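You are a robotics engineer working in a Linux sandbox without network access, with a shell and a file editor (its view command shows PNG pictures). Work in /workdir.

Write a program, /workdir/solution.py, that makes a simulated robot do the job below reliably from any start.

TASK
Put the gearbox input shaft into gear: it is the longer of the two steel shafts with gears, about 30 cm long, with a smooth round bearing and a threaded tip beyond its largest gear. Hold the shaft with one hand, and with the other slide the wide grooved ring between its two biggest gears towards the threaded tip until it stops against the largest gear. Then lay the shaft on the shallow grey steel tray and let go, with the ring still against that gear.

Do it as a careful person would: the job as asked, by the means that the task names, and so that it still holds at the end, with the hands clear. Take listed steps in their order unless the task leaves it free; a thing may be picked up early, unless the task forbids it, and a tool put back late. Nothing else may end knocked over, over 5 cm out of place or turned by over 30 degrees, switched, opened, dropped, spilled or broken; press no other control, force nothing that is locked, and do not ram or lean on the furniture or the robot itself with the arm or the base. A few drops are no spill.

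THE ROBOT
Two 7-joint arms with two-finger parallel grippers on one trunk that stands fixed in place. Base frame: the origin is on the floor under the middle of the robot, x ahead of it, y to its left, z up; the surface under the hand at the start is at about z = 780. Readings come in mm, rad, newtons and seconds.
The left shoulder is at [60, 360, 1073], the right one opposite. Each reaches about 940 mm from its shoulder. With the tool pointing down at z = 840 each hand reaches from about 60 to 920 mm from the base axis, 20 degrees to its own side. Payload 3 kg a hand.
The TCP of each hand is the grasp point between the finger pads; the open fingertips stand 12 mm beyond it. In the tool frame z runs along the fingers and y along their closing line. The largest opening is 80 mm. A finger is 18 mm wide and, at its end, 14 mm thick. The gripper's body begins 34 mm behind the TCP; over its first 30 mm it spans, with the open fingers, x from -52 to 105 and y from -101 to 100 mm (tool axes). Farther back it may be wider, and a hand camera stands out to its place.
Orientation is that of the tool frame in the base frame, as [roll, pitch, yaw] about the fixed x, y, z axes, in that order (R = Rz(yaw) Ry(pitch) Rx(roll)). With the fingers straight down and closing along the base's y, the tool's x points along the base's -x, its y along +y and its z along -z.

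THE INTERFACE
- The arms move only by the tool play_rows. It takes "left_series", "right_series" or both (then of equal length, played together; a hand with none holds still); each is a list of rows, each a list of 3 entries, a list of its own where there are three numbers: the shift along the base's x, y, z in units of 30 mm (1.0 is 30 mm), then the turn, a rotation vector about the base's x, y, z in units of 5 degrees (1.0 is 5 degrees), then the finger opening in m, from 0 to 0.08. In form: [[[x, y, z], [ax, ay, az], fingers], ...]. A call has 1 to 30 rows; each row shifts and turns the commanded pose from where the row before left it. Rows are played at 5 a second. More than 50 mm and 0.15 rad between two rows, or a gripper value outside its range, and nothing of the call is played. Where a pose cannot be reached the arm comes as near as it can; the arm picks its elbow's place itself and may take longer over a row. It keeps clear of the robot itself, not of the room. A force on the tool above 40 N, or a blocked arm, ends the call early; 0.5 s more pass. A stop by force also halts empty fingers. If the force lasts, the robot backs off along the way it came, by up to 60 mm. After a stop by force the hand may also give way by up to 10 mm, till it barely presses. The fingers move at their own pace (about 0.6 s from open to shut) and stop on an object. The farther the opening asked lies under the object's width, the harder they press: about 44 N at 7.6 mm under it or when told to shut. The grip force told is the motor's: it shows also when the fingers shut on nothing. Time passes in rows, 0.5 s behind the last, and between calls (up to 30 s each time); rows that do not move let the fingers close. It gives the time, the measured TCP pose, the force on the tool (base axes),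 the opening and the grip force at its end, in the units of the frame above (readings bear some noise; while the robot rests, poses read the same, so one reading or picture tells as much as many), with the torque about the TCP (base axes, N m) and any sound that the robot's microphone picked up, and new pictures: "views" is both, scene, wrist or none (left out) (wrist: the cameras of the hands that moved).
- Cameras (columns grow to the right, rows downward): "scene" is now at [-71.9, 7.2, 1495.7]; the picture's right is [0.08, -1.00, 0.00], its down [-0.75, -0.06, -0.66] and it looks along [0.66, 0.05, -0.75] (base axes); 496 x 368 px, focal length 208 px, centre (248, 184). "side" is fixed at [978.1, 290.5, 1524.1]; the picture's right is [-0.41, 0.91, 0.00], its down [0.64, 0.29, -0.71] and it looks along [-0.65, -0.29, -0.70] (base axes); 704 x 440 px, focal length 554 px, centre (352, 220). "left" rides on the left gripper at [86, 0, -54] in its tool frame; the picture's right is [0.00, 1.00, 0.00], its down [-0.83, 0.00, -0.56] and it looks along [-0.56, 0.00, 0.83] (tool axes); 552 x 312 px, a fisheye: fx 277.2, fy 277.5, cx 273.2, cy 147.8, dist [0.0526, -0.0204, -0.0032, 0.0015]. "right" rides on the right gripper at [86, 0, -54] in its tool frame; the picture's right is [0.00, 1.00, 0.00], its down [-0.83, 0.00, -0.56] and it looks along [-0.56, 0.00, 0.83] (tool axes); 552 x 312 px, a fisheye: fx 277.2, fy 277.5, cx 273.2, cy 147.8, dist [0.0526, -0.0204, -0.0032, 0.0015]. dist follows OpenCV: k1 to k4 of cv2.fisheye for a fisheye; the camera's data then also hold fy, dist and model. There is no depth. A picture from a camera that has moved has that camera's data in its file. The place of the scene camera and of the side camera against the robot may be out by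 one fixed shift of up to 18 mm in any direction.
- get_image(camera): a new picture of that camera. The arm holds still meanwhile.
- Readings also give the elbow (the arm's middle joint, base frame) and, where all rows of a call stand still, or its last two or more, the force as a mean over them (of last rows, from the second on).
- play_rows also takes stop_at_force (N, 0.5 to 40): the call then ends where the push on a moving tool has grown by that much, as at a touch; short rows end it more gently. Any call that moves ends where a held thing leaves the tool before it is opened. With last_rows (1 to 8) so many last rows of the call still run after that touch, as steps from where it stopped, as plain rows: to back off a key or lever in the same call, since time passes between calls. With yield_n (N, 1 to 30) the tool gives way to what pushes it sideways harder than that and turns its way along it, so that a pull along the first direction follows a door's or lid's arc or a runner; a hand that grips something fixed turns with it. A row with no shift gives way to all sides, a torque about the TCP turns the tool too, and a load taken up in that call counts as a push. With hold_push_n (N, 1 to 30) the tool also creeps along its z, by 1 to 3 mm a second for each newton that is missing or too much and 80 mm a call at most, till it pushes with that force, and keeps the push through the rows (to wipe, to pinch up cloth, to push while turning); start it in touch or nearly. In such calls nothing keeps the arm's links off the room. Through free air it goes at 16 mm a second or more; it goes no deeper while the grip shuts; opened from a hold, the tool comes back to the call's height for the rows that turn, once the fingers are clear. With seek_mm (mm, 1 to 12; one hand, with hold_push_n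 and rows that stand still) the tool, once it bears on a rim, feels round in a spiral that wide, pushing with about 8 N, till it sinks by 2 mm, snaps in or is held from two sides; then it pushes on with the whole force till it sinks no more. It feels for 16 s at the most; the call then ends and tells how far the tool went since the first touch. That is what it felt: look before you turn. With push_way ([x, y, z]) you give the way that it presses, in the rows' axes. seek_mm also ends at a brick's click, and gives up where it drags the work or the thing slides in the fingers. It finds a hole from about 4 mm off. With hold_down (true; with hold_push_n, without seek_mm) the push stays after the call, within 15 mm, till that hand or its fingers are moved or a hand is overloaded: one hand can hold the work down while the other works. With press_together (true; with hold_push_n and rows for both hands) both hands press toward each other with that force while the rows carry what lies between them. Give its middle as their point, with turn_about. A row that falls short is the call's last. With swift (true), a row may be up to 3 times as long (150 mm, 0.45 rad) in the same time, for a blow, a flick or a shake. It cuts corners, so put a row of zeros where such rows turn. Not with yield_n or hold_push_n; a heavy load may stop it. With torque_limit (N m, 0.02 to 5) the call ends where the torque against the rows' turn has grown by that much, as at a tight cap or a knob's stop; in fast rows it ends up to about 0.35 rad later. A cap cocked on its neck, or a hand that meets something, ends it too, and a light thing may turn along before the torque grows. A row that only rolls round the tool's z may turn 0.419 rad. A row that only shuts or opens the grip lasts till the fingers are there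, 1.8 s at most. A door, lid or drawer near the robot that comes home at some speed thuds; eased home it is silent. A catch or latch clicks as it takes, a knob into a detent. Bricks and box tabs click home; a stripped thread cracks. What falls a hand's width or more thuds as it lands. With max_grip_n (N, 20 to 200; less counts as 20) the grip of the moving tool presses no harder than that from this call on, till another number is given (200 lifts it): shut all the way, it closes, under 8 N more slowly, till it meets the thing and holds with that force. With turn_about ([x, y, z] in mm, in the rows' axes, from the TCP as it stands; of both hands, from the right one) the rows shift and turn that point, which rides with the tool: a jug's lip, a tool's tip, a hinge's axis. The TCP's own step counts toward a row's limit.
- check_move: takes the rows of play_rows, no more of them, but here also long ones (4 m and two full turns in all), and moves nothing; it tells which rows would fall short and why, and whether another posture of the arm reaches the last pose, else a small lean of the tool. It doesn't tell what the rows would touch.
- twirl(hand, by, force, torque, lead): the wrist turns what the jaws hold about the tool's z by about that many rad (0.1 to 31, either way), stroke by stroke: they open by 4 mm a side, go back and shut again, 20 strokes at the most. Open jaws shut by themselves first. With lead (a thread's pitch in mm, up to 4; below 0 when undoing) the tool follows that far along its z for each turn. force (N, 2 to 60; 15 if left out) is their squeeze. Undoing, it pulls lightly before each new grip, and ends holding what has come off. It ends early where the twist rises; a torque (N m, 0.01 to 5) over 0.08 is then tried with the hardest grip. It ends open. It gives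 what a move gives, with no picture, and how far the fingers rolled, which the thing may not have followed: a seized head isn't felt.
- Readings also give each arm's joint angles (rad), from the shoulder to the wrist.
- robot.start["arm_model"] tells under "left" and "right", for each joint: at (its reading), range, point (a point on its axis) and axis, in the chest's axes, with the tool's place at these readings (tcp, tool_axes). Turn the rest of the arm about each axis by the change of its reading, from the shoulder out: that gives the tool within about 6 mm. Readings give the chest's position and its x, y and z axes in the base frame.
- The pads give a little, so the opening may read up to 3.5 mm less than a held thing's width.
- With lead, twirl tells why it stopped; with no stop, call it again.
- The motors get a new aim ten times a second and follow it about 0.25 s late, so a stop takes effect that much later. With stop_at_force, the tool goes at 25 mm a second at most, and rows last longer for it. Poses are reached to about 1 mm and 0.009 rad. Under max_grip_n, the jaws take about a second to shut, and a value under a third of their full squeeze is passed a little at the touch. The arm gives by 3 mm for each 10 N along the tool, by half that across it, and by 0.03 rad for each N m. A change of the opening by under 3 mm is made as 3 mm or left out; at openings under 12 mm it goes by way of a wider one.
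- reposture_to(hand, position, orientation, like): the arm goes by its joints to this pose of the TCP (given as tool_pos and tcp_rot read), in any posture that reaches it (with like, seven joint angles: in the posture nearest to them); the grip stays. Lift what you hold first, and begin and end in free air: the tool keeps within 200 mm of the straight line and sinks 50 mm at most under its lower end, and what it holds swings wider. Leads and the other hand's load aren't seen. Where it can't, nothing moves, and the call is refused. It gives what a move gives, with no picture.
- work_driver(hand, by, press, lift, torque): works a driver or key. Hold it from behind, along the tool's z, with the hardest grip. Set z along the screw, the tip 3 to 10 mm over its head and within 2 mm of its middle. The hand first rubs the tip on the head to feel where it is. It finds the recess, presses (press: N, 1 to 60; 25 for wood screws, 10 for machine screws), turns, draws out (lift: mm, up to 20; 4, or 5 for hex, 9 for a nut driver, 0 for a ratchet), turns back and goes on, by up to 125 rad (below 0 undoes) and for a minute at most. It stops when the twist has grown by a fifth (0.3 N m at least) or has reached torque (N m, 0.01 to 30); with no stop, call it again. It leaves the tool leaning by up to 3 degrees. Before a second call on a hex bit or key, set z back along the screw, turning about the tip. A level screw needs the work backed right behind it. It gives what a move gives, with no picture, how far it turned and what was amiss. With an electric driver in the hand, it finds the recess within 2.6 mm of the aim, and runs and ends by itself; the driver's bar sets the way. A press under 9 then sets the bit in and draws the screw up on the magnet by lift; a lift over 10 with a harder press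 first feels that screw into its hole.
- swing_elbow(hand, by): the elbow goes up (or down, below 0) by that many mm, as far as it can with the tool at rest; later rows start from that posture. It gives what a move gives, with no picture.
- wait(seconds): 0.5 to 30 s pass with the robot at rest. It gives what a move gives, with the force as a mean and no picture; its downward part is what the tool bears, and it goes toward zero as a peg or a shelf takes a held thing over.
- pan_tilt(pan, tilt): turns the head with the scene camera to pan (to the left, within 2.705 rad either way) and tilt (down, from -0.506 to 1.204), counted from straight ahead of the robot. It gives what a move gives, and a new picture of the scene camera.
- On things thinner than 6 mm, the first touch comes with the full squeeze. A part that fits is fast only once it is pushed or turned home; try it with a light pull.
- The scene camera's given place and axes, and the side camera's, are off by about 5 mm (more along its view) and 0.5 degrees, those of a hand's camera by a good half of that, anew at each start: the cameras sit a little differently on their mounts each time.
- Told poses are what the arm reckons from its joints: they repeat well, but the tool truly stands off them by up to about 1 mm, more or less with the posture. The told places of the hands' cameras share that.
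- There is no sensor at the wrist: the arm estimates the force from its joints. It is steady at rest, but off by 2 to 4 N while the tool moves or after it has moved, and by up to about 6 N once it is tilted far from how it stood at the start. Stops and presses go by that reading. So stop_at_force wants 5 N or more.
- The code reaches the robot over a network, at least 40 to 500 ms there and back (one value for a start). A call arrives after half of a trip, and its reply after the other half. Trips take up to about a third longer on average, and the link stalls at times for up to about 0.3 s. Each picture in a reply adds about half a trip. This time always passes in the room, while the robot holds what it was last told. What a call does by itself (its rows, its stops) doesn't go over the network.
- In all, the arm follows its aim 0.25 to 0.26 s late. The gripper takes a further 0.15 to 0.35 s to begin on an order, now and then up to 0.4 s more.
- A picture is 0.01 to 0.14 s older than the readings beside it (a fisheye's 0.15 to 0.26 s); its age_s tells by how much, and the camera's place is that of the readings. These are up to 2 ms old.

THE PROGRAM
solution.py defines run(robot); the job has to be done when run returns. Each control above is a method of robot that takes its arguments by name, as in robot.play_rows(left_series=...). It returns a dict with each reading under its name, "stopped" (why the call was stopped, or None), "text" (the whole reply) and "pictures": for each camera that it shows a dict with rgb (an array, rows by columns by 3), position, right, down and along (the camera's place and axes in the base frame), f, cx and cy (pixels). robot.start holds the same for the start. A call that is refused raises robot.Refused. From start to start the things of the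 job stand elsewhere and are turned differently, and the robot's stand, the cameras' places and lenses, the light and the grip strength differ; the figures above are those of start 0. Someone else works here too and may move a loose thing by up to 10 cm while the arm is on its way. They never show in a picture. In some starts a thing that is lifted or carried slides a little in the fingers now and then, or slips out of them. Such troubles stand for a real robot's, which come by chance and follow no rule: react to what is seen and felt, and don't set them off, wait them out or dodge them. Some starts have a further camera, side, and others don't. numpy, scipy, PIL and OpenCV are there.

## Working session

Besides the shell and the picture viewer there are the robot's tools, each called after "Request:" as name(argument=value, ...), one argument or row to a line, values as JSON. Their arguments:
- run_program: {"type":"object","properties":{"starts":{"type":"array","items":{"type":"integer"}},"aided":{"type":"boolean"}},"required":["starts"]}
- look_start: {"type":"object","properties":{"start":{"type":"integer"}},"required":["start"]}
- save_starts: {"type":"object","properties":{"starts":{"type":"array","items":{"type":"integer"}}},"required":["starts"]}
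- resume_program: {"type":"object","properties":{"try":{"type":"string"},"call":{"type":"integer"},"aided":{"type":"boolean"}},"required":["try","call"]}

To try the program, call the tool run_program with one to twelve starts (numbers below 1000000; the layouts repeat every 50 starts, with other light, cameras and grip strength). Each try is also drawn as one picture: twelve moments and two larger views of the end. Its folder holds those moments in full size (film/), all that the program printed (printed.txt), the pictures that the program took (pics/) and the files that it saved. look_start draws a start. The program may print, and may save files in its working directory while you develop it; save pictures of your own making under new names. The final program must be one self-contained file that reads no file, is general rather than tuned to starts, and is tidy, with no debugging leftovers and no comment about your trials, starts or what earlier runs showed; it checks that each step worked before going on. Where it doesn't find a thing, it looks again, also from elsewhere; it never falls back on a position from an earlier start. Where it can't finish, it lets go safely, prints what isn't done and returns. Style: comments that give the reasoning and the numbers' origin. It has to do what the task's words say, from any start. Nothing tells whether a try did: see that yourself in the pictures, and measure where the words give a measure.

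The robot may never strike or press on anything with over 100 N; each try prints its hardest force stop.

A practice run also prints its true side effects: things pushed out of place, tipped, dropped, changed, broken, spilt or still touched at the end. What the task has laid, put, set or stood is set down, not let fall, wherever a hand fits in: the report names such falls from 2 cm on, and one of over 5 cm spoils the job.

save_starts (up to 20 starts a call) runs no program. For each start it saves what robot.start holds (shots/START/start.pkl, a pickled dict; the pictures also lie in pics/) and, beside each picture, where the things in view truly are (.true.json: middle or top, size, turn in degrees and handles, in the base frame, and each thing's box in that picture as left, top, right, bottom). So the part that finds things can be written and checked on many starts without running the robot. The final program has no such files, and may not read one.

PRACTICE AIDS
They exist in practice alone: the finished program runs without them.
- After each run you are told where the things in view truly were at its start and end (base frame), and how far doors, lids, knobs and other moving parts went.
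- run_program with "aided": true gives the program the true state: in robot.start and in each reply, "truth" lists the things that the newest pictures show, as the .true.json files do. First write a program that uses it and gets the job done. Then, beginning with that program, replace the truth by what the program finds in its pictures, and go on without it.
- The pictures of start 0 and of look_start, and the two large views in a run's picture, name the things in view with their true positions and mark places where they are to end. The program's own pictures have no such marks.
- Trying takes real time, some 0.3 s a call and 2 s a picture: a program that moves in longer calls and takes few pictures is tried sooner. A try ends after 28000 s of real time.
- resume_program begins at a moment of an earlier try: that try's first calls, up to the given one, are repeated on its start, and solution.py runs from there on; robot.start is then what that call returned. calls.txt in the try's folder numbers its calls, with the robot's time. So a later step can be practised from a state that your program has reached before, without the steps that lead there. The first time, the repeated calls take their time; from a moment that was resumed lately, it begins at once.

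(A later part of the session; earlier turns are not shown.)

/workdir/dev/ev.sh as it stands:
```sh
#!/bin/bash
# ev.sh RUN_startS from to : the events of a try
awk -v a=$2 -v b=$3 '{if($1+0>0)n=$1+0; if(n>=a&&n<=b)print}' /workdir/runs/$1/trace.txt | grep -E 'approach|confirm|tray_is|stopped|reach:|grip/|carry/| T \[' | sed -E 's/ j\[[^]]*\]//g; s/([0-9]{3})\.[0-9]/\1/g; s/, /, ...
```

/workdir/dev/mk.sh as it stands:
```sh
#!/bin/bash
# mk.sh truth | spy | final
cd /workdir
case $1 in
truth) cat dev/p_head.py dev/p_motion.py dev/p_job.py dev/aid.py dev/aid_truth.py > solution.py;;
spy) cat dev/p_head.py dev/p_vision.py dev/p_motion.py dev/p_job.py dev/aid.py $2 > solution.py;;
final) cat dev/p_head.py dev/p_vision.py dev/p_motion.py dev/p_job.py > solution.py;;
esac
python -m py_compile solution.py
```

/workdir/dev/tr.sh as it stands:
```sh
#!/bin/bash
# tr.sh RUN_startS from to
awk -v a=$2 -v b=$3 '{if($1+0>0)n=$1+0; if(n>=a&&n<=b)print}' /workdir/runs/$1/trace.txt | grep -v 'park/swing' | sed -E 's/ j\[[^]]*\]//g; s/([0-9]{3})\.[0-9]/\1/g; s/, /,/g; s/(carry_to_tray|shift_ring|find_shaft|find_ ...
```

Request:
run_program(
  starts=[141,148,105,142,110,146],
  aided=true,
)

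```text
start 141: the program ran to its end; ended at 243 s after 121 calls; force stops 0; side effects: none; picture: runs/034_start141/film.png
truly, at the start (base frame, mm): input shaft middle [540.0, -203.0, 815.0], turned -90.0 degrees; synchro sleeve middle [496.0, -202.0, 820.0], slid to 0.0 (shut -5.0, open 5.0); steel parts tray middle [607.0, 110.0, 794.0], turned 176.0 degrees; fourth gear middle [474.0, -202.0, 823.0], turned to 0.5 degrees (shut 0.0, open 360.0); third gear middle [516.0, -203.0, 818.0], turned to 0.2 degrees (shut 0.0, open 360.0); ball bearing middle [454.0, -202.0, 826.0], turned -90.0 degrees; spacer collar middle [442.0, -201.0, 827.0], turned -90.0 degrees; flange bolt middle [903.0, 84.0, 786.0], turned 5.0 degrees; flange bolt middle [941.0, 117.0, 786.0], turned -30.0 degrees; flange bolt middle [937.0, 60.0, 786.0], turned 70.0 degrees
truly, at the end (base frame, mm): input shaft middle [572.0, 115.0, 822.0], turned 86.0 degrees; synchro sleeve middle [620.0, 111.0, 823.0], slid to 5.0 (shut -5.0, open 5.0); steel parts tray middle [606.0, 109.0, 794.0], turned 175.0 degrees; wire brush middle [735.0, 490.0, 800.0], turned -86.0 degrees; third gear middle [596.0, 113.0, 822.0], turned to -3.9 degrees (shut 0.0, open 360.0)
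truly, parts that move: synchro sleeve slides from -5 (shut) to 5 (open) mm: 0 at the start, 0 to 5 on the way, 5 at the end; fourth gear turns from 0 (shut) to 360 (open) degrees: 0.5 at the start, 0.5 to 2.9 on the way, 2.1 at the end; third gear turns from 0 (shut) to 360 (open) degrees: 0.2 at the start, -4 to 0.2 on the way, -3.9 at the end
fault {'kind': 'R', 'f': 0.87, 'a': 1.56, 'r': 0.1}
Starting over: injected slip.
Done: the shaft lies on the tray with the ring against the largest gear.

start 148: the program ran to its end; ended at 249 s after 119 calls; force stops 0; side effects: none; picture: runs/034_start148/film.png
truly, at the start (base frame, mm): input shaft middle [590.0, -203.0, 815.0], turned -90.0 degrees; synchro sleeve middle [546.0, -202.0, 820.0], slid to 0.0 (shut -5.0, open 5.0); steel parts tray middle [622.0, 210.0, 794.0], turned 167.0 degrees; spacer collar middle [492.0, -201.0, 827.0], turned -90.0 degrees; ball bearing middle [504.0, -202.0, 826.0], turned -90.0 degrees; fourth gear middle [524.0, -202.0, 823.0], turned to 0.5 degrees (shut 0.0, open 360.0); third gear middle [566.0, -203.0, 818.0], turned to 0.2 degrees (shut 0.0, open 360.0)
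truly, at the end (base frame, mm): input shaft middle [590.0, 205.0, 822.0], turned 86.0 degrees; synchro sleeve middle [639.0, 202.0, 823.0], slid to 5.0 (shut -5.0, open 5.0); steel parts tray middle [624.0, 199.0, 794.0], turned 164.0 degrees; third gear middle [614.0, 203.0, 822.0], turned to -3.2 degrees (shut 0.0, open 360.0); fourth gear middle [656.0, 201.0, 823.0], turned to 2.1 degrees (shut 0.0, open 360.0); ball bearing middle [676.0, 199.0, 823.0], turned 86.0 degrees; spacer collar middle [688.0, 198.0, 823.0], turned 86.0 degrees
truly, parts that move: synchro sleeve slides from -5 (shut) to 5 (open) mm: 0 at the start, 0 to 5 on the way, 5 at the end; fourth gear turns from 0 (shut) to 360 (open) degrees: 0.5 at the start, 0.5 to 3.2 on the way, 2.1 at the end; third gear turns from 0 (shut) to 360 (open) degrees: 0.2 at the start, -3.2 to 0.3 on the way, -3.2 at the end
fault {'kind': 'LR', 'f': 0.92, 'a': 3.16, 'r': 0.27}
Starting over: injected slip.
Done: the shaft lies on the tray with the ring against the largest gear.

start 105: the program ran to its end; ended at 297 s after 134 calls; force stops 1, the hardest at 40 N; side effects: none; picture: runs/034_start105/film.png
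truly, at the start (base frame, mm): input shaft middle [540.0, -203.0, 815.0], turned -90.0 degrees; synchro sleeve middle [496.0, -202.0, 820.0], slid to 0.0 (shut -5.0, open 5.0); steel parts tray middle [622.0, 264.0, 794.0], turned -180.0 degrees; spacer collar middle [442.0, -201.0, 827.0], turned -90.0 degrees; ball bearing middle [454.0, -202.0, 826.0], turned -90.0 degrees; fourth gear middle [474.0, -202.0, 823.0], turned to 0.5 degrees (shut 0.0, open 360.0); third gear middle [516.0, -203.0, 818.0], turned to 0.2 degrees (shut 0.0, open 360.0); wire brush middle [735.0, 490.0, 800.0], turned -86.0 degrees; long shift fork middle [921.0, 326.0, 807.0], turned -4.0 degrees; flange bolt middle [903.0, 84.0, 786.0], turned 5.0 degrees; flange bolt middle [941.0, 117.0, 786.0], turned -30.0 degrees; flange bolt middle [937.0, 60.0, 786.0], turned 70.0 degrees
truly, at the end (base frame, mm): input shaft middle [584.0, 287.0, 822.0], turned -89.0 degrees; synchro sleeve middle [633.0, 288.0, 823.0], slid to 5.0 (shut -5.0, open 5.0); steel parts tray middle [621.0, 293.0, 794.0], turned -178.0 degrees; third gear middle [608.0, 287.0, 822.0], turned to -3.8 degrees (shut 0.0, open 360.0); fourth gear middle [650.0, 288.0, 823.0], turned to 2.6 degrees (shut 0.0, open 360.0); ball bearing middle [670.0, 288.0, 823.0], turned -89.0 degrees; spacer collar middle [682.0, 288.0, 823.0], turned -89.0 degrees; wire brush middle [735.0, 490.0, 800.0], turned -86.0 degrees
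truly, parts that move: synchro sleeve slides from -5 (shut) to 5 (open) mm: 0 at the start, 0 to 5 on the way, 5 at the end; fourth gear turns from 0 (shut) to 360 (open) degrees: 0.5 at the start, 0.4 to 3 on the way, 2.6 at the end; third gear turns from 0 (shut) to 360 (open) degrees: 0.2 at the start, -3.8 to 0.4 on the way, -3.8 at the end
fault {'kind': 'R', 'f': 0.9, 'a': 5.02, 'r': 0.9}
Starting over: injected slip.
Done: the shaft lies on the tray with the ring against the largest gear.

start 142: the program ran to its end; ended at 279 s after 120 calls; force stops 0; side effects: none; picture: runs/034_start142/film.png
truly, at the start (base frame, mm): input shaft middle [490.0, -153.0, 815.0], turned -90.0 degrees; synchro sleeve middle [446.0, -153.0, 820.0], slid to 0.0 (shut -5.0, open 5.0); steel parts tray middle [520.0, 161.0, 794.0], turned 122.0 degrees; third gear middle [466.0, -153.0, 818.0], turned to 0.2 degrees (shut 0.0, open 360.0); fourth gear middle [424.0, -152.0, 823.0], turned to 0.5 degrees (shut 0.0, open 360.0); ball bearing middle [404.0, -152.0, 826.0], turned -90.0 degrees; spacer collar middle [392.0, -151.0, 827.0], turned -90.0 degrees
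truly, at the end (base frame, mm): input shaft middle [491.0, 154.0, 829.0], turned 121.0 degrees; synchro sleeve middle [533.0, 179.0, 827.0], slid to 5.0 (shut -5.0, open 5.0); steel parts tray middle [519.0, 160.0, 794.0], turned 121.0 degrees; spacer collar middle [576.0, 204.0, 826.0], turned 121.0 degrees; ball bearing middle [565.0, 198.0, 826.0], turned 121.0 degrees; fourth gear middle [548.0, 188.0, 827.0], turned to 2.2 degrees (shut 0.0, open 360.0); third gear middle [512.0, 166.0, 828.0], turned to -1.5 degrees (shut 0.0, open 360.0); wire brush middle [685.0, 540.0, 800.0], turned -86.0 degrees
truly, parts that move: synchro sleeve slides from -5 (shut) to 5 (open) mm: 0 at the start, 0 to 5 on the way, 5 at the end; third gear turns from 0 (shut) to 360 (open) degrees: 0.2 at the start, -2 to 0.2 on the way, -1.5 at the end; fourth gear turns from 0 (shut) to 360 (open) degrees: 0.5 at the start, 0.3 to 2.5 on the way, 2.2 at the end
fault {'kind': 'LR', 'f': 0.91, 'a': 2.85, 'r': 0.14}
Starting over: injected slip.
Done: the shaft lies on the tray with the ring against the largest gear.

start 110: the program ran to its end; ended at 255 s after 121 calls; force stops 0; side effects: none; picture: runs/034_start110/film.png
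truly, at the start (base frame, mm): input shaft middle [540.0, -103.0, 815.0], turned -90.0 degrees; synchro sleeve middle [496.0, -103.0, 820.0], slid to 0.0 (shut -5.0, open 5.0); steel parts tray middle [571.0, 287.0, 794.0], turned 27.0 degrees; fourth gear middle [474.0, -102.0, 823.0], turned to 0.5 degrees (shut 0.0, open 360.0); third gear middle [516.0, -103.0, 818.0], turned to 0.2 degrees (shut 0.0, open 360.0); ball bearing middle [454.0, -102.0, 826.0], turned -90.0 degrees; spacer collar middle [442.0, -101.0, 827.0], turned -90.0 degrees
truly, at the end (base frame, mm): input shaft middle [539.0, 260.0, 822.0], turned 120.0 degrees; synchro sleeve middle [582.0, 285.0, 823.0], slid to 5.0 (shut -5.0, open 5.0); steel parts tray middle [570.0, 275.0, 794.0], turned 29.0 degrees; third gear middle [560.0, 272.0, 822.0], turned to -2.6 degrees (shut 0.0, open 360.0); fourth gear middle [597.0, 293.0, 823.0], turned to 2.2 degrees (shut 0.0, open 360.0); ball bearing middle [614.0, 303.0, 823.0], turned 120.0 degrees; spacer collar middle [625.0, 309.0, 823.0], turned 120.0 degrees; wire brush middle [735.0, 590.0, 800.0], turned -86.0 degrees
truly, parts that move: synchro sleeve slides from -5 (shut) to 5 (open) mm: 0 at the start, 0 to 5 on the way, 5 at the end; fourth gear turns from 0 (shut) to 360 (open) degrees: 0.5 at the start, 0 to 3.2 on the way, 2.2 at the end; third gear turns from 0 (shut) to 360 (open) degrees: 0.2 at the start, -2.6 to 0.7 on the way, -2.6 at the end
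fault {'kind': 'L', 'f': 0.94, 'a': 4.08, 'r': 0.47}
Starting over: injected slip.
Done: the shaft lies on the tray with the ring against the largest gear.

start 146: the program ran to its end; ended at 253 s after 129 calls; force stops 0; side effects: none; picture: runs/034_start146/film.png
truly, at the start (base frame, mm): input shaft middle [590.0, -153.0, 815.0], turned -90.0 degrees; synchro sleeve middle [546.0, -152.0, 820.0], slid to 0.0 (shut -5.0, open 5.0); steel parts tray middle [717.0, 272.0, 794.0], turned 9.0 degrees; ball bearing middle [504.0, -152.0, 826.0], turned -90.0 degrees; fourth gear middle [524.0, -152.0, 823.0], turned to 0.5 degrees (shut 0.0, open 360.0); spacer collar middle [492.0, -151.0, 827.0], turned -90.0 degrees; third gear middle [566.0, -153.0, 818.0], turned to 0.2 degrees (shut 0.0, open 360.0); wire brush middle [785.0, 540.0, 800.0], turned -86.0 degrees
truly, at the end (base frame, mm): input shaft middle [717.0, 241.0, 828.0], turned 1.0 degrees; synchro sleeve middle [713.0, 289.0, 825.0], slid to 5.0 (shut -5.0, open 5.0); steel parts tray middle [720.0, 271.0, 794.0], turned 6.0 degrees; spacer collar middle [708.0, 338.0, 822.0], turned 1.0 degrees; ball bearing middle [709.0, 326.0, 822.0], turned 1.0 degrees; fourth gear middle [711.0, 306.0, 824.0], turned to 3.0 degrees (shut 0.0, open 360.0); third gear middle [715.0, 265.0, 826.0], turned to -10.5 degrees (shut 0.0, open 360.0)
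truly, parts that move: synchro sleeve slides from -5 (shut) to 5 (open) mm: 0 at the start, 0 to 5 on the way, 5 at the end; fourth gear turns from 0 (shut) to 360 (open) degrees: 0.5 at the start, 0.4 to 3 on the way, 3 at the end; third gear turns from 0 (shut) to 360 (open) degrees: 0.2 at the start, -10.5 to 0.2 on the way, -10.5 at the end
fault {'kind': 'R', 'f': 0.92, 'a': 5.87, 'r': 0.69}
Starting over: injected slip.
Done: the shaft lies on the tray with the ring against the largest gear.
```

```bash
cd /workdir; dev/tr.sh 034_start105 73 125 190 | grep -v '#' | head -50; echo; dev/ev.sh 034_start148 70 125 190
```

```text
73 grip/set_fingers t151 l[415,-203,827] F[-3.1,-0.4,1.3] w26.5/23.0 r[666,-211,796] F[0.1,-0.9,0.9] w17.9/22.6
74 plan_carry/can_follow every row is in reach
75 carry/carry t158 l[479,-99.4,869] F[-3.9,-2.4,-10.3] w26.1/23.2 r[663,-273,847] F[3.0,0.2,-7.0] w17.9/23.2
76 carry/carry t165 l[632,80.7,869] F[-3.0,-1.8,-10.0] w26.1/23.5 r[519,-144,847] F[1.8,-1.1,-7.3] w17.9/23.0
77 carry/carry t169 l[690,205,869] F[-5.4,-2.7,-10.9] w26.1/22.6 r[456,110,846] F[4.0,0.0,-5.1] w17.9/23.0
78 carry/set_fingers t170 r[456,112,847] F[0.3,-0.9,0.8] w70.6/0.1 stopped in row 1 (left hand): the force on the tool passed its limit at 40 N (the readings are from after the stop)
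79 set_down/shift t172 l[691,204,869] F[0.5,-0.8,-5.0] w26.1/22.8
80 set_down/shift t174 l[691,204,868] F[0.5,-1.7,1.2] w26.1/22.7
81 set_fingers t177 l[691,203,869] F[-0.8,-0.8,1.5] w50.3/0.0 r[456,112,846] F[0.2,-0.6,0.8] w80.0/0.1
82 shift t180 l[690,204,926] F[-0.5,-0.6,0.1] w50.3/0.0 r[456,111,907] F[-0.8,-0.4,0.2] w80.0/0.1
83 shift t182 l[691,204,950] F[-0.3,-0.7,-0.1] w80.0/0.0 r[456,112,949] F[-0.3,-1.4,0.3] w80.0/0.0
84 find/look_at/make_way_for/park/shift t184 l[690,324,979] F[-0.8,-1.2,0.4] w80.0/0.0 r[455,-7.7,980] F[1.2,0.3,1.4] w80.0/0.0
87 find/look_at/swing t192 l[611,164,958] F[-0.2,-1.0,2.1] w80.0/0.0
88 find/look_at/view T [653,83.0,820] [0.99,0.11,0.12] 5.0 [621,293] -178
90 find/leads/swing t200 l[510,249,1149] F[-0.9,-0.5,0.8] w80.0/0.1
91 find/leads/view T [653,83.0,820] [0.99,0.11,0.12] 5.0 [621,293] -178
92 find/leads/swing t204 r[509,-249,1149] F[0.5,-1.1,-0.7] w80.0/0.0
93 find/leads/view T [653,83.0,820] [0.99,0.11,0.12] 5.0 [621,293] -178
96 find/look_at/swing t214 l[634,94.6,1047] F[-2.4,0.0,0.6] w80.0/0.1
97 find/look_at/view T [653,83.0,820] [0.99,0.11,0.12] 5.0 [621,293] -178
98 find/look_at/swing t217 l[637,69.9,947] F[0.2,0.0,2.1] w80.0/0.2
99 find/look_at/view T [653,83.0,820] [0.99,0.11,0.12] 5.0 [621,293] -178
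100 ft/find/look_at/swing t221 l[618,255,946] F[-0.5,-2.2,0.8] w80.0/0.0
101 ft/find/look_at/view T [653,83.0,820] [0.99,0.11,0.12] 5.0 [621,293] -178
103 hover/hover/swing t229 l[724,179,977] F[-1.6,-0.5,1.8] w80.0/0.1
104 hover/hover/swing t232 r[475,-29.5,946] F[0.0,-1.6,0.0] w80.0/0.0
105 hover/hover/can_reach/can_follow every row is in reach
106 hover/hover/move t234 l[724,88.7,913] F[-0.8,-0.2,1.7] w80.0/0.2 r[474,60.8,881] F[0.5,-0.4,0.4] w80.0/0.1
107 hover/hover/view T [653,83.0,820] [0.99,0.11,0.12] 5.0 [621,293] -178
108 hover/hover/view T [653,83.0,820] [0.99,0.11,0.12] 5.0 [621,293] -178
109 hover/hover/move t236 l[725,90.2,886] F[-1.2,-0.4,2.4] w80.0/0.1 r[476,62.0,856] F[-0.5,-0.5,0.1] w80.0/0.0
110 set_fingers t239 l[725,90.1,886] F[-1.9,0.1,2.3] w60.1/0.0 r[476,62.0,857] F[-0.6,-0.6,-0.1] w51.9/0.0
111 approach t243 l[724,90.9,826] F[-1.1,-0.3,2.5] w60.1/0.1
112 approach t246 r[474,62.2,796] F[0.0,0.9,1.7] w51.9/0.0
113 approach t248 r[475,62.3,796] F[0.2,0.1,1.7] w51.9/0.1
114 grip/set_fingers t250 l[724,90.7,827] F[-0.4,-0.4,2.5] w26.9/22.9 r[474,62.3,796] F[-0.5,-0.7,2.4] w17.9/23.0
115 plan_carry/can_follow every row is in reach
116 carry/carry t257 l[706,281,869] F[-1.2,0.1,-10.3] w26.9/23.6 r[454,272,846] F[-0.8,-1.7,-5.4] w17.9/22.7
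117 carry/carry t259 l[706,291,869] F[-2.9,-0.6,-10.4] w26.9/23.2 r[453,284,847] F[3.0,-0.1,-6.4] w17.9/23.0
118 view T [633,290,864] [1.0,0.03,0.08] 5.0 [621,293] -178
119 carry/carry t263 l[705,291,824] F[-4.5,-0.6,-9.6] w26.5/22.8 r[453,285,823] F[0.1,0.0,-4.6] w17.9/23.5
120 let_go/set_down/shift t265 l[705,291,823] F[-5.1,-1.4,-7.3] w26.5/23.2 r[452,284,821] F[0.4,-0.5,-3.5] w17.9/23.4
121 let_go/set_down/shift t266 l[706,291,823] F[-7.2,-1.6,-4.5] w26.5/22.7 r[453,285,821] F[1.3,-1.1,-0.9] w17.9/22.9
122 let_go/set_down/shift t268 l[706,291,823] F[-7.5,-1.7,-1.0] w26.5/22.8 r[453,285,820] F[1.0,-1.1,1.2] w17.9/23.0
123 let_go/set_down/shift t269 l[706,291,823] F[-8.3,-1.4,2.6] w26.5/23.2
124 let_go/set_fingers t273 l[706,291,823] F[-1.0,-1.4,0.1] w49.5/0.0 r[453,285,820] F[0.8,0.7,1.2] w49.9/0.1
125 let_go/shift t276 l[706,291,876] F[-1.1,-0.7,0.2] w49.5/0.1 r[452,285,877] F[-0.7,-0.7,1.2] w49.9/0.0

70 approach t134 l[462,-205,828] F[-2.8,0.4,-1.2] w60.0/0.1
71 approach t135 l[462,-205,826] F[-2.7,-0.6,-1.8] w60.0/0.1
72 approach t138 r[713,-211,797] F[0.8,-0.2,0.0] w51.8/0.2
73 grip/set_fingers t141 l[462,-204,826] F[-2.9,1.2,-1.9] w26.4/40.3 r[713,-210,797] F[1.7,1.9,-1.1] w20.2/40.1
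74 plan_carry/can_follow every row is in reach
75 carry/carry t148 l[525,-102,869] F[-3.3,-0.8,-11.7] w26.2/39.8 r[710,-273,847] F[2.5,0.0,-7.7] w20.2/39.8
76 carry/carry t155 l[667,63.9,869] F[-2.7,-0.7,-12.8] w26.2/39.6 r[553,-159,846] F[1.9,0.3,-6.7] w20.2/40.0
77 carry/carry t160 l[706,173,869] F[-4.8,0.6,-10.6] w26.2/39.7 r[465,104,847] F[2.4,-2.3,-6.8] w20.2/39.8
78 carry/set_fingers t162 l[705,173,869] F[-1.1,0.7,0.7] w70.2/0.1 r[464,104,847] F[0.4,-0.5,-0.7] w69.9/0.1
86 find/look_at/view T [635,179,824] [0.91,0.41,-0.07] 5.0 [624,199] 164
   # confirm_shaft [630,178,824] 24.1 -4.4  ERR [0.3,1.8,0.3] -0.2 -0.4
100 approach t205 l[702,211,823] F[-0.9,1.1,1.5] w60.0/0.1
101 approach t208 r[471,108,835] F[0.9,0.0,0.3] w51.8/0.0
102 grip/set_fingers t211 l[702,211,823] F[-0.6,1.0,0.9] w26.6/39.9 r[471,108,835] F[0.8,0.0,0.0] w17.9/40.0
103 plan_carry/can_follow every row is in reach
104 carry/carry t217 l[710,194,869] F[-0.9,2.0,-10.7] w26.2/40.0 r[459,212,847] F[0.8,-2.1,-7.6] w18.1/39.6
105 view T [637,199,858] [0.99,-0.07,0.09] 5.0 [624,199] 164
   # tray_is_under True
106 carry/carry t220 l[711,194,829] F[-2.8,0.5,-9.2] w26.2/39.9 r[459,213,825] F[0.5,-1.0,-5.9] w18.1/40.0 STOP 13 (left hand): the force on the tool changed by as much as was asked
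116 find/look_at/view T [639,202,823] [1.0,-0.07,0.01] 5.0 [624,199] 164
```

```bash
cd /workdir; dev/mk.sh final; cp dev/p_*.py dev/keep/; cp solution.py dev/keep/solution_final.py; grep -nE 'Spy|TRUTH|FAULT|pickle|open\(' solution.py; awk 'length>120{print FNR": "length}' solution.py; md5sum solution.py; sed -n '1,13p' solution.py; sed -n '/^CARRY_DEPTH/,/^FREE_HEIGHT/p;/def grip_height/,/return np.clip/p;/def carry_to_tray/,/widths = {hand/p' solution.py
```

```text
30c1e9e506eb63c476ee0dd433de8e84  solution.py
"""Put the gearbox input shaft into gear and lay it on the steel tray.

The program works in rounds. Each round looks at the shaft and does the step that is still missing:
  1. The left hand holds the shaft by the journal at its threaded end. The right hand straddles the
     third gear with half-open fingers, like a shift fork, and pushes the ring against the largest gear.
  2. Both hands take the shaft by its ends and lay it on the tray, lengthwise if the arms reach that way.
     It weighs about 20 N, all that the pads of one weak grip hold by friction, so one hand won't do.
A step that goes wrong sets the shaft down and lets go; the next round starts from what is then seen.

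Lengths are in mm, angles in degrees and forces in N. Places along the shaft are counted from the
middle of the ring in neutral, towards the threaded tip.
"""
from typing import NamedTuple
CARRY_DEPTH = 3.0         # of the TCP under the axis; at the tail the fingertips then just clear the bench
# A shaft may slide down in the jaws as far as the fingertips. The ring then still clears the tray's
# rim, and a shaft that slips out falls by less than 50 mm. The tail goes lower than the tip, as it lies.
CARRY_HEIGHTS = {LEFT: TRAY_RIM + RING_RADIUS + FINGERTIPS + 7, RIGHT: TRAY_RIM + RING_RADIUS + FINGERTIPS - 15}
LAID_HEIGHTS = dict.fromkeys(HANDS, TRAY_FLOOR + RING_RADIUS - CARRY_DEPTH)
FREE_HEIGHT = BENCH + 170     # a TCP this high passes over the shaft and the tools near it
    def grip_height(self, point):
        """Of the TCP over the axis: deep where there is room, else with the fingertips over the bench or rim.

        The open fingers reach 45 mm to each side, and hold no longer once the axis is near their tips.
        """
        ground = TRAY_RIM if abs(self.tray.margin(point)) < 45 else BENCH
        return np.clip(ground + FINGERTIPS + 1 - point[2], -CARRY_DEPTH, 5)
    def carry_to_tray(self):
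        arms = self.arms

        def goals(shaft, posture):
            # The hands do not lean along with a shaft that lies steeply, for it comes level when lifted.
            steep = np.array([max(shaft.tilt - REST_TILT, 0), 0])
            tip, tail = (self.grip_height(shaft.at(along)) for along in (TIP_GRIP, TAIL_GRIP))
            return [{LEFT: grasp_pose(shaft, TIP_GRIP, tip, *(posture[0] + steep), camera_to_tip=True),
                     RIGHT: grasp_pose(shaft, TAIL_GRIP, tail, *(posture[1] - steep), camera_to_tip=False)}]

        grasps = self.hover(CARRY_POSTURES, goals)
        # Wide enough for the cameras' error, and no wider, in case the tray's rim is near.
        arms.set_fingers({LEFT: 60, RIGHT: 52})
        for hand in HANDS:
            arms.approach(hand, grasps[hand])
        self.grip({LEFT: TIP_WIDTH, RIGHT: TAIL_WIDTH})
        widths = {hand: arms.width(hand) for hand in HANDS}
```

Request:
run_program(
  starts=[90,91,92,93,94,95,96,97,98,99],
)

```text
start 90: the program ran to its end; ended at 206 s after 92 calls; force stops 0; side effects: none; picture: runs/035_start90/film.png
truly, at the start (base frame, mm): input shaft middle [540.0, -103.0, 815.0], turned -90.0 degrees; synchro sleeve middle [496.0, -102.0, 820.0], slid to 0.0 (shut -5.0, open 5.0); steel parts tray middle [694.0, 262.0, 794.0], turned -120.0 degrees; third gear middle [516.0, -103.0, 818.0], turned to 0.2 degrees (shut 0.0, open 360.0); fourth gear middle [474.0, -102.0, 823.0], turned to 0.5 degrees (shut 0.0, open 360.0); ball bearing middle [454.0, -102.0, 826.0], turned -90.0 degrees; spacer collar middle [442.0, -101.0, 827.0], turned -90.0 degrees; wire brush middle [735.0, 590.0, 800.0], turned -86.0 degrees
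truly, at the end (base frame, mm): input shaft middle [674.0, 233.0, 822.0], turned 150.0 degrees; synchro sleeve middle [698.0, 275.0, 823.0], slid to 5.0 (shut -5.0, open 5.0); steel parts tray middle [694.0, 262.0, 794.0], turned -120.0 degrees; fourth gear middle [707.0, 290.0, 823.0], turned to 2.3 degrees (shut 0.0, open 360.0); ball bearing middle [717.0, 308.0, 823.0], turned 150.0 degrees; spacer collar middle [723.0, 318.0, 823.0], turned 150.0 degrees; third gear middle [686.0, 254.0, 822.0], turned to -0.9 degrees (shut 0.0, open 360.0); wire brush middle [735.0, 590.0, 800.0], turned -86.0 degrees
truly, parts that move: synchro sleeve slides from -5 (shut) to 5 (open) mm: 0 at the start, 0 to 5 on the way, 5 at the end; third gear turns from 0 (shut) to 360 (open) degrees: 0.2 at the start, -1.3 to 0.4 on the way, -0.9 at the end; fourth gear turns from 0 (shut) to 360 (open) degrees: 0.5 at the start, 0.4 to 3.2 on the way, 2.3 at the end
Done: the shaft lies on the tray with the ring against the largest gear.

start 91: the program ran to its end; ended at 244 s after 117 calls; force stops 0; side effects: none; picture: runs/035_start91/film.png
truly, at the start (base frame, mm): input shaft middle [540.0, -203.0, 815.0], turned -90.0 degrees; synchro sleeve middle [496.0, -202.0, 820.0], slid to 0.0 (shut -5.0, open 5.0); steel parts tray middle [607.0, 110.0, 794.0], turned 176.0 degrees; fourth gear middle [474.0, -202.0, 823.0], turned to 0.5 degrees (shut 0.0, open 360.0); ball bearing middle [454.0, -202.0, 826.0], turned -90.0 degrees; spacer collar middle [442.0, -201.0, 827.0], turned -90.0 degrees; third gear middle [516.0, -203.0, 818.0], turned to 0.2 degrees (shut 0.0, open 360.0); flange bolt middle [903.0, 84.0, 786.0], turned 5.0 degrees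; flange bolt middle [941.0, 117.0, 786.0], turned -30.0 degrees; flange bolt middle [937.0, 60.0, 786.0], turned 70.0 degrees; flange bolt middle [968.0, 94.0, 786.0], turned 20.0 degrees; soft-faced mallet middle [857.0, -99.0, 795.0], turned -131.0 degrees
truly, at the end (base frame, mm): input shaft middle [570.0, 118.0, 822.0], turned 86.0 degrees; synchro sleeve middle [619.0, 114.0, 823.0], slid to 5.0 (shut -5.0, open 5.0); steel parts tray middle [607.0, 110.0, 794.0], turned 175.0 degrees; wire brush middle [735.0, 490.0, 800.0], turned -86.0 degrees; third gear middle [595.0, 116.0, 822.0], turned to -1.8 degrees (shut 0.0, open 360.0)
truly, parts that move: synchro sleeve slides from -5 (shut) to 5 (open) mm: 0 at the start, 0 to 5 on the way, 5 at the end; fourth gear turns from 0 (shut) to 360 (open) degrees: 0.5 at the start, 0.3 to 3.2 on the way, 2.6 at the end; third gear turns from 0 (shut) to 360 (open) degrees: 0.2 at the start, -3.1 to 0.2 on the way, -1.8 at the end
Starting over: the shaft slipped from the left hand.
Done: the shaft lies on the tray with the ring against the largest gear.

start 92: the program ran to its end; ended at 201 s after 93 calls; force stops 0; side effects: none; picture: runs/035_start92/film.png
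truly, at the start (base frame, mm): input shaft middle [490.0, -153.0, 815.0], turned -90.0 degrees; synchro sleeve middle [446.0, -153.0, 820.0], slid to 0.0 (shut -5.0, open 5.0); steel parts tray middle [520.0, 161.0, 794.0], turned 122.0 degrees; third gear middle [466.0, -153.0, 818.0], turned to 0.2 degrees (shut 0.0, open 360.0); fourth gear middle [424.0, -152.0, 823.0], turned to 0.5 degrees (shut 0.0, open 360.0); ball bearing middle [404.0, -152.0, 826.0], turned -90.0 degrees; spacer collar middle [392.0, -151.0, 827.0], turned -90.0 degrees; flange bolt middle [853.0, 134.0, 786.0], turned 5.0 degrees; flange bolt middle [891.0, 167.0, 786.0], turned -30.0 degrees; flange bolt middle [887.0, 109.0, 786.0], turned 70.0 degrees; soft-faced mallet middle [807.0, -49.0, 795.0], turned -131.0 degrees
truly, at the end (base frame, mm): input shaft middle [488.0, 144.0, 828.0], turned 121.0 degrees; synchro sleeve middle [529.0, 170.0, 825.0], slid to 5.0 (shut -5.0, open 5.0); steel parts tray middle [520.0, 161.0, 794.0], turned 122.0 degrees; spacer collar middle [571.0, 196.0, 822.0], turned 121.0 degrees; ball bearing middle [561.0, 189.0, 823.0], turned 121.0 degrees; fourth gear middle [544.0, 179.0, 824.0], turned to 1.8 degrees (shut 0.0, open 360.0); wire brush middle [685.0, 540.0, 800.0], turned -86.0 degrees; third gear middle [508.0, 157.0, 827.0], turned to -1.9 degrees (shut 0.0, open 360.0)
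truly, parts that move: synchro sleeve slides from -5 (shut) to 5 (open) mm: 0 at the start, 0 to 5 on the way, 5 at the end; third gear turns from 0 (shut) to 360 (open) degrees: 0.2 at the start, -1.9 to 0.2 on the way, -1.9 at the end; fourth gear turns from 0 (shut) to 360 (open) degrees: 0.5 at the start, 0.4 to 2.9 on the way, 1.8 at the end
Done: the shaft lies on the tray with the ring against the largest gear.

start 93: the program ran to its end; ended at 206 s after 94 calls; force stops 0; side effects: none; picture: runs/035_start93/film.png
truly, at the start (base frame, mm): input shaft middle [540.0, -153.0, 815.0], turned -90.0 degrees; synchro sleeve middle [496.0, -153.0, 820.0], slid to 0.0 (shut -5.0, open 5.0); steel parts tray middle [593.0, 202.0, 794.0], turned -154.0 degrees; third gear middle [516.0, -153.0, 818.0], turned to 0.2 degrees (shut 0.0, open 360.0); fourth gear middle [474.0, -152.0, 823.0], turned to 0.5 degrees (shut 0.0, open 360.0); ball bearing middle [454.0, -152.0, 826.0], turned -90.0 degrees; spacer collar middle [442.0, -151.0, 827.0], turned -90.0 degrees; soft-faced mallet middle [857.0, -49.0, 795.0], turned -131.0 degrees; dark oily rag middle [945.0, -275.0, 791.0], its own corners [[927.0, -257.0, 780.0], [907.0, -316.0, 799.0], [910.0, -320.0, 789.0], [1020.0, -250.0, 782.0]], 45% lying open
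truly, at the end (base frame, mm): input shaft middle [561.0, 188.0, 822.0], turned 116.0 degrees; synchro sleeve middle [605.0, 210.0, 823.0], slid to 5.0 (shut -5.0, open 5.0); steel parts tray middle [593.0, 202.0, 794.0], turned -154.0 degrees; third gear middle [583.0, 199.0, 822.0], turned to -0.6 degrees (shut 0.0, open 360.0); fourth gear middle [620.0, 217.0, 823.0], turned to 2.3 degrees (shut 0.0, open 360.0); ball bearing middle [639.0, 226.0, 823.0], turned 116.0 degrees; spacer collar middle [649.0, 231.0, 823.0], turned 116.0 degrees; wire brush middle [735.0, 540.0, 800.0], turned -86.0 degrees
truly, parts that move: synchro sleeve slides from -5 (shut) to 5 (open) mm: 0 at the start, 0 to 5 on the way, 5 at the end; third gear turns from 0 (shut) to 360 (open) degrees: 0.2 at the start, -0.6 to 0.3 on the way, -0.6 at the end; fourth gear turns from 0 (shut) to 360 (open) degrees: 0.5 at the start, 0.5 to 2.3 on the way, 2.3 at the end
Done: the shaft lies on the tray with the ring against the largest gear.

start 94: the program ran to its end; ended at 205 s after 94 calls; force stops 0; side effects: none; picture: runs/035_start94/film.png
truly, at the start (base frame, mm): input shaft middle [540.0, -153.0, 815.0], turned -90.0 degrees; synchro sleeve middle [496.0, -153.0, 820.0], slid to 0.0 (shut -5.0, open 5.0); steel parts tray middle [572.0, 170.0, 794.0], turned 59.0 degrees; spacer collar middle [442.0, -151.0, 827.0], turned -90.0 degrees; ball bearing middle [454.0, -152.0, 826.0], turned -90.0 degrees; fourth gear middle [474.0, -152.0, 823.0], turned to 0.5 degrees (shut 0.0, open 360.0); third gear middle [516.0, -153.0, 818.0], turned to 0.2 degrees (shut 0.0, open 360.0)
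truly, at the end (base frame, mm): input shaft middle [550.0, 140.0, 822.0], turned 149.0 degrees; synchro sleeve middle [576.0, 182.0, 823.0], slid to 5.0 (shut -5.0, open 5.0); steel parts tray middle [572.0, 170.0, 794.0], turned 59.0 degrees; spacer collar middle [601.0, 224.0, 823.0], turned 149.0 degrees; ball bearing middle [595.0, 214.0, 823.0], turned 149.0 degrees; fourth gear middle [585.0, 196.0, 823.0], turned to 2.4 degrees (shut 0.0, open 360.0); third gear middle [563.0, 160.0, 822.0], turned to -0.7 degrees (shut 0.0, open 360.0); wire brush middle [735.0, 540.0, 800.0], turned -86.0 degrees
truly, parts that move: synchro sleeve slides from -5 (shut) to 5 (open) mm: 0 at the start, 0 to 5 on the way, 5 at the end; fourth gear turns from 0 (shut) to 360 (open) degrees: 0.5 at the start, 0.4 to 3 on the way, 2.4 at the end; third gear turns from 0 (shut) to 360 (open) degrees: 0.2 at the start, -0.9 to 0.3 on the way, -0.7 at the end
Done: the shaft lies on the tray with the ring against the largest gear.

start 95: the program ran to its end; ended at 361 s after 161 calls; force stops 0; side effects: none; picture: runs/035_start95/film.png
truly, at the start (base frame, mm): input shaft middle [490.0, -203.0, 815.0], turned -90.0 degrees; synchro sleeve middle [446.0, -203.0, 820.0], slid to 0.0 (shut -5.0, open 5.0); steel parts tray middle [552.0, 201.0, 794.0], turned 38.0 degrees; third gear middle [466.0, -203.0, 818.0], turned to 0.2 degrees (shut 0.0, open 360.0); spacer collar middle [392.0, -201.0, 827.0], turned -90.0 degrees; ball bearing middle [404.0, -202.0, 826.0], turned -90.0 degrees; fourth gear middle [424.0, -202.0, 823.0], turned to 0.5 degrees (shut 0.0, open 360.0); dark oily rag middle [895.0, -325.0, 791.0], its own corners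 [[877.0, -307.0, 780.0], [857.0, -366.0, 799.0], [860.0, -370.0, 789.0], [970.0, -300.0, 782.0]], 45% lying open
truly, at the end (base frame, mm): input shaft middle [479.0, 264.0, 822.0], turned 127.0 degrees; synchro sleeve middle [519.0, 294.0, 823.0], slid to 5.0 (shut -5.0, open 5.0); steel parts tray middle [511.0, 288.0, 794.0], turned 37.0 degrees; ball bearing middle [549.0, 316.0, 823.0], turned 127.0 degrees; fourth gear middle [532.0, 304.0, 823.0], turned to 3.1 degrees (shut 0.0, open 360.0); spacer collar middle [558.0, 323.0, 823.0], turned 127.0 degrees; third gear middle [499.0, 279.0, 822.0], turned to -5.9 degrees (shut 0.0, open 360.0); wire brush middle [685.0, 490.0, 800.0], turned -86.0 degrees
truly, parts that move: synchro sleeve slides from -5 (shut) to 5 (open) mm: 0 at the start, 0 to 5 on the way, 5 at the end; third gear turns from 0 (shut) to 360 (open) degrees: 0.2 at the start, -6.4 to 0.3 on the way, -5.9 at the end; fourth gear turns from 0 (shut) to 360 (open) degrees: 0.5 at the start, 0.5 to 3.1 on the way, 3.1 at the end
Starting over: the shaft slipped from the left hand.
Starting over: the tray is no longer where it was seen.
Done: the shaft lies on the tray with the ring against the largest gear.

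start 96: the program ran to its end; ended at 197 s after 94 calls; force stops 0; side effects: none; picture: runs/035_start96/film.png
truly, at the start (base frame, mm): input shaft middle [590.0, -153.0, 815.0], turned -90.0 degrees; synchro sleeve middle [546.0, -152.0, 820.0], slid to 0.0 (shut -5.0, open 5.0); steel parts tray middle [717.0, 272.0, 794.0], turned 9.0 degrees; fourth gear middle [524.0, -152.0, 823.0], turned to 0.5 degrees (shut 0.0, open 360.0); ball bearing middle [504.0, -152.0, 826.0], turned -90.0 degrees; spacer collar middle [492.0, -151.0, 827.0], turned -90.0 degrees; third gear middle [566.0, -153.0, 818.0], turned to 0.2 degrees (shut 0.0, open 360.0)
truly, at the end (base frame, mm): input shaft middle [681.0, 264.0, 822.0], turned 100.0 degrees; synchro sleeve middle [729.0, 272.0, 823.0], slid to 5.0 (shut -5.0, open 5.0); steel parts tray middle [717.0, 272.0, 794.0], turned 9.0 degrees; third gear middle [705.0, 268.0, 822.0], turned to -1.7 degrees (shut 0.0, open 360.0); fourth gear middle [746.0, 275.0, 823.0], turned to 1.8 degrees (shut 0.0, open 360.0); ball bearing middle [766.0, 278.0, 823.0], turned 100.0 degrees
truly, parts that move: synchro sleeve slides from -5 (shut) to 5 (open) mm: 0 at the start, 0 to 5 on the way, 5 at the end; fourth gear turns from 0 (shut) to 360 (open) degrees: 0.5 at the start, 0.5 to 2.8 on the way, 1.8 at the end; third gear turns from 0 (shut) to 360 (open) degrees: 0.2 at the start, -1.7 to 0.2 on the way, -1.7 at the end
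Done: the shaft lies on the tray with the ring against the largest gear.

start 97: the program ran to its end; ended at 278 s after 129 calls; force stops 0; side effects: none; picture: runs/035_start97/film.png
truly, at the start (base frame, mm): input shaft middle [540.0, -153.0, 815.0], turned -90.0 degrees; synchro sleeve middle [496.0, -153.0, 820.0], slid to 0.0 (shut -5.0, open 5.0); steel parts tray middle [700.0, 202.0, 794.0], turned -27.0 degrees; third gear middle [516.0, -153.0, 818.0], turned to 0.2 degrees (shut 0.0, open 360.0); fourth gear middle [474.0, -152.0, 823.0], turned to 0.5 degrees (shut 0.0, open 360.0); ball bearing middle [454.0, -152.0, 826.0], turned -90.0 degrees; spacer collar middle [442.0, -151.0, 827.0], turned -90.0 degrees; flange bolt middle [903.0, 134.0, 786.0], turned 5.0 degrees; dark oily rag middle [945.0, -275.0, 791.0], its own corners [[927.0, -257.0, 780.0], [907.0, -316.0, 799.0], [910.0, -320.0, 789.0], [1020.0, -250.0, 782.0]], 45% lying open
truly, at the end (base frame, mm): input shaft middle [685.0, 173.0, 828.0], turned 152.0 degrees; synchro sleeve middle [707.0, 217.0, 825.0], slid to 5.0 (shut -5.0, open 5.0); steel parts tray middle [700.0, 202.0, 794.0], turned -27.0 degrees; wire brush middle [735.0, 540.0, 800.0], turned -86.0 degrees; spacer collar middle [730.0, 261.0, 822.0], turned 152.0 degrees; ball bearing middle [724.0, 250.0, 823.0], turned 152.0 degrees; fourth gear middle [715.0, 232.0, 824.0], turned to 1.8 degrees (shut 0.0, open 360.0); third gear middle [696.0, 195.0, 826.0], turned to -8.7 degrees (shut 0.0, open 360.0)
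truly, parts that move: synchro sleeve slides from -5 (shut) to 5 (open) mm: 0 at the start, 0 to 5 on the way, 5 at the end; third gear turns from 0 (shut) to 360 (open) degrees: 0.2 at the start, -8.7 to 0.2 on the way, -8.7 at the end; fourth gear turns from 0 (shut) to 360 (open) degrees: 0.5 at the start, 0.4 to 3.2 on the way, 1.8 at the end
Starting over: the shaft slipped from the left hand.
Done: the shaft lies on the tray with the ring against the largest gear.

start 98: the program ran to its end; ended at 212 s after 93 calls; force stops 0; side effects: none; picture: runs/035_start98/film.png
truly, at the start (base frame, mm): input shaft middle [590.0, -203.0, 815.0], turned -90.0 degrees; synchro sleeve middle [546.0, -202.0, 820.0], slid to 0.0 (shut -5.0, open 5.0); steel parts tray middle [622.0, 210.0, 794.0], turned 167.0 degrees; fourth gear middle [524.0, -202.0, 823.0], turned to 0.5 degrees (shut 0.0, open 360.0); ball bearing middle [504.0, -202.0, 826.0], turned -90.0 degrees; spacer collar middle [492.0, -201.0, 827.0], turned -90.0 degrees; third gear middle [566.0, -203.0, 818.0], turned to 0.2 degrees (shut 0.0, open 360.0)
truly, at the end (base frame, mm): input shaft middle [581.0, 216.0, 822.0], turned 89.0 degrees; synchro sleeve middle [630.0, 215.0, 823.0], slid to 5.0 (shut -5.0, open 5.0); steel parts tray middle [622.0, 210.0, 794.0], turned 167.0 degrees; third gear middle [605.0, 216.0, 822.0], turned to -0.3 degrees (shut 0.0, open 360.0); fourth gear middle [647.0, 215.0, 823.0], turned to 2.6 degrees (shut 0.0, open 360.0); ball bearing middle [668.0, 215.0, 823.0], turned 89.0 degrees; spacer collar middle [680.0, 215.0, 823.0], turned 89.0 degrees; wire brush middle [785.0, 490.0, 800.0], turned -86.0 degrees
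truly, parts that move: synchro sleeve slides from -5 (shut) to 5 (open) mm: 0 at the start, 0 to 5 on the way, 5 at the end; fourth gear turns from 0 (shut) to 360 (open) degrees: 0.5 at the start, 0.4 to 3.1 on the way, 2.6 at the end; third gear turns from 0 (shut) to 360 (open) degrees: 0.2 at the start, -0.3 to 0.2 on the way, -0.3 at the end
Done: the shaft lies on the tray with the ring against the largest gear.

start 99: the program ran to its end; ended at 214 s after 97 calls; force stops 0; side effects: none; picture: runs/035_start99/film.png
truly, at the start (base frame, mm): input shaft middle [540.0, -203.0, 815.0], turned -90.0 degrees; synchro sleeve middle [496.0, -203.0, 820.0], slid to 0.0 (shut -5.0, open 5.0); steel parts tray middle [700.0, 223.0, 794.0], turned 173.0 degrees; spacer collar middle [442.0, -201.0, 827.0], turned -90.0 degrees; ball bearing middle [454.0, -202.0, 826.0], turned -90.0 degrees; fourth gear middle [474.0, -202.0, 823.0], turned to 0.5 degrees (shut 0.0, open 360.0); third gear middle [516.0, -203.0, 818.0], turned to 0.2 degrees (shut 0.0, open 360.0); flange bolt middle [903.0, 84.0, 786.0], turned 5.0 degrees; flange bolt middle [941.0, 117.0, 786.0], turned -30.0 degrees; flange bolt middle [937.0, 59.0, 786.0], turned 70.0 degrees; flange bolt middle [968.0, 94.0, 786.0], turned 20.0 degrees
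truly, at the end (base frame, mm): input shaft middle [660.0, 223.0, 822.0], turned 96.0 degrees; synchro sleeve middle [709.0, 227.0, 823.0], slid to 5.0 (shut -5.0, open 5.0); steel parts tray middle [700.0, 223.0, 794.0], turned 173.0 degrees; wire brush middle [735.0, 490.0, 800.0], turned -86.0 degrees; third gear middle [685.0, 225.0, 822.0], turned to -0.8 degrees (shut 0.0, open 360.0); fourth gear middle [726.0, 229.0, 823.0], turned to 2.2 degrees (shut 0.0, open 360.0)
truly, parts that move: synchro sleeve slides from -5 (shut) to 5 (open) mm: 0 at the start, 0 to 5 on the way, 5 at the end; fourth gear turns from 0 (shut) to 360 (open) degrees: 0.5 at the start, 0.3 to 2.8 on the way, 2.2 at the end; third gear turns from 0 (shut) to 360 (open) degrees: 0.2 at the start, -0.8 to 0.2 on the way, -0.8 at the end
Done: the shaft lies on the tray with the ring against the largest gear.
```

```bash
cd /workdir; dev/mk.sh spy
```

```text
(no output)
```

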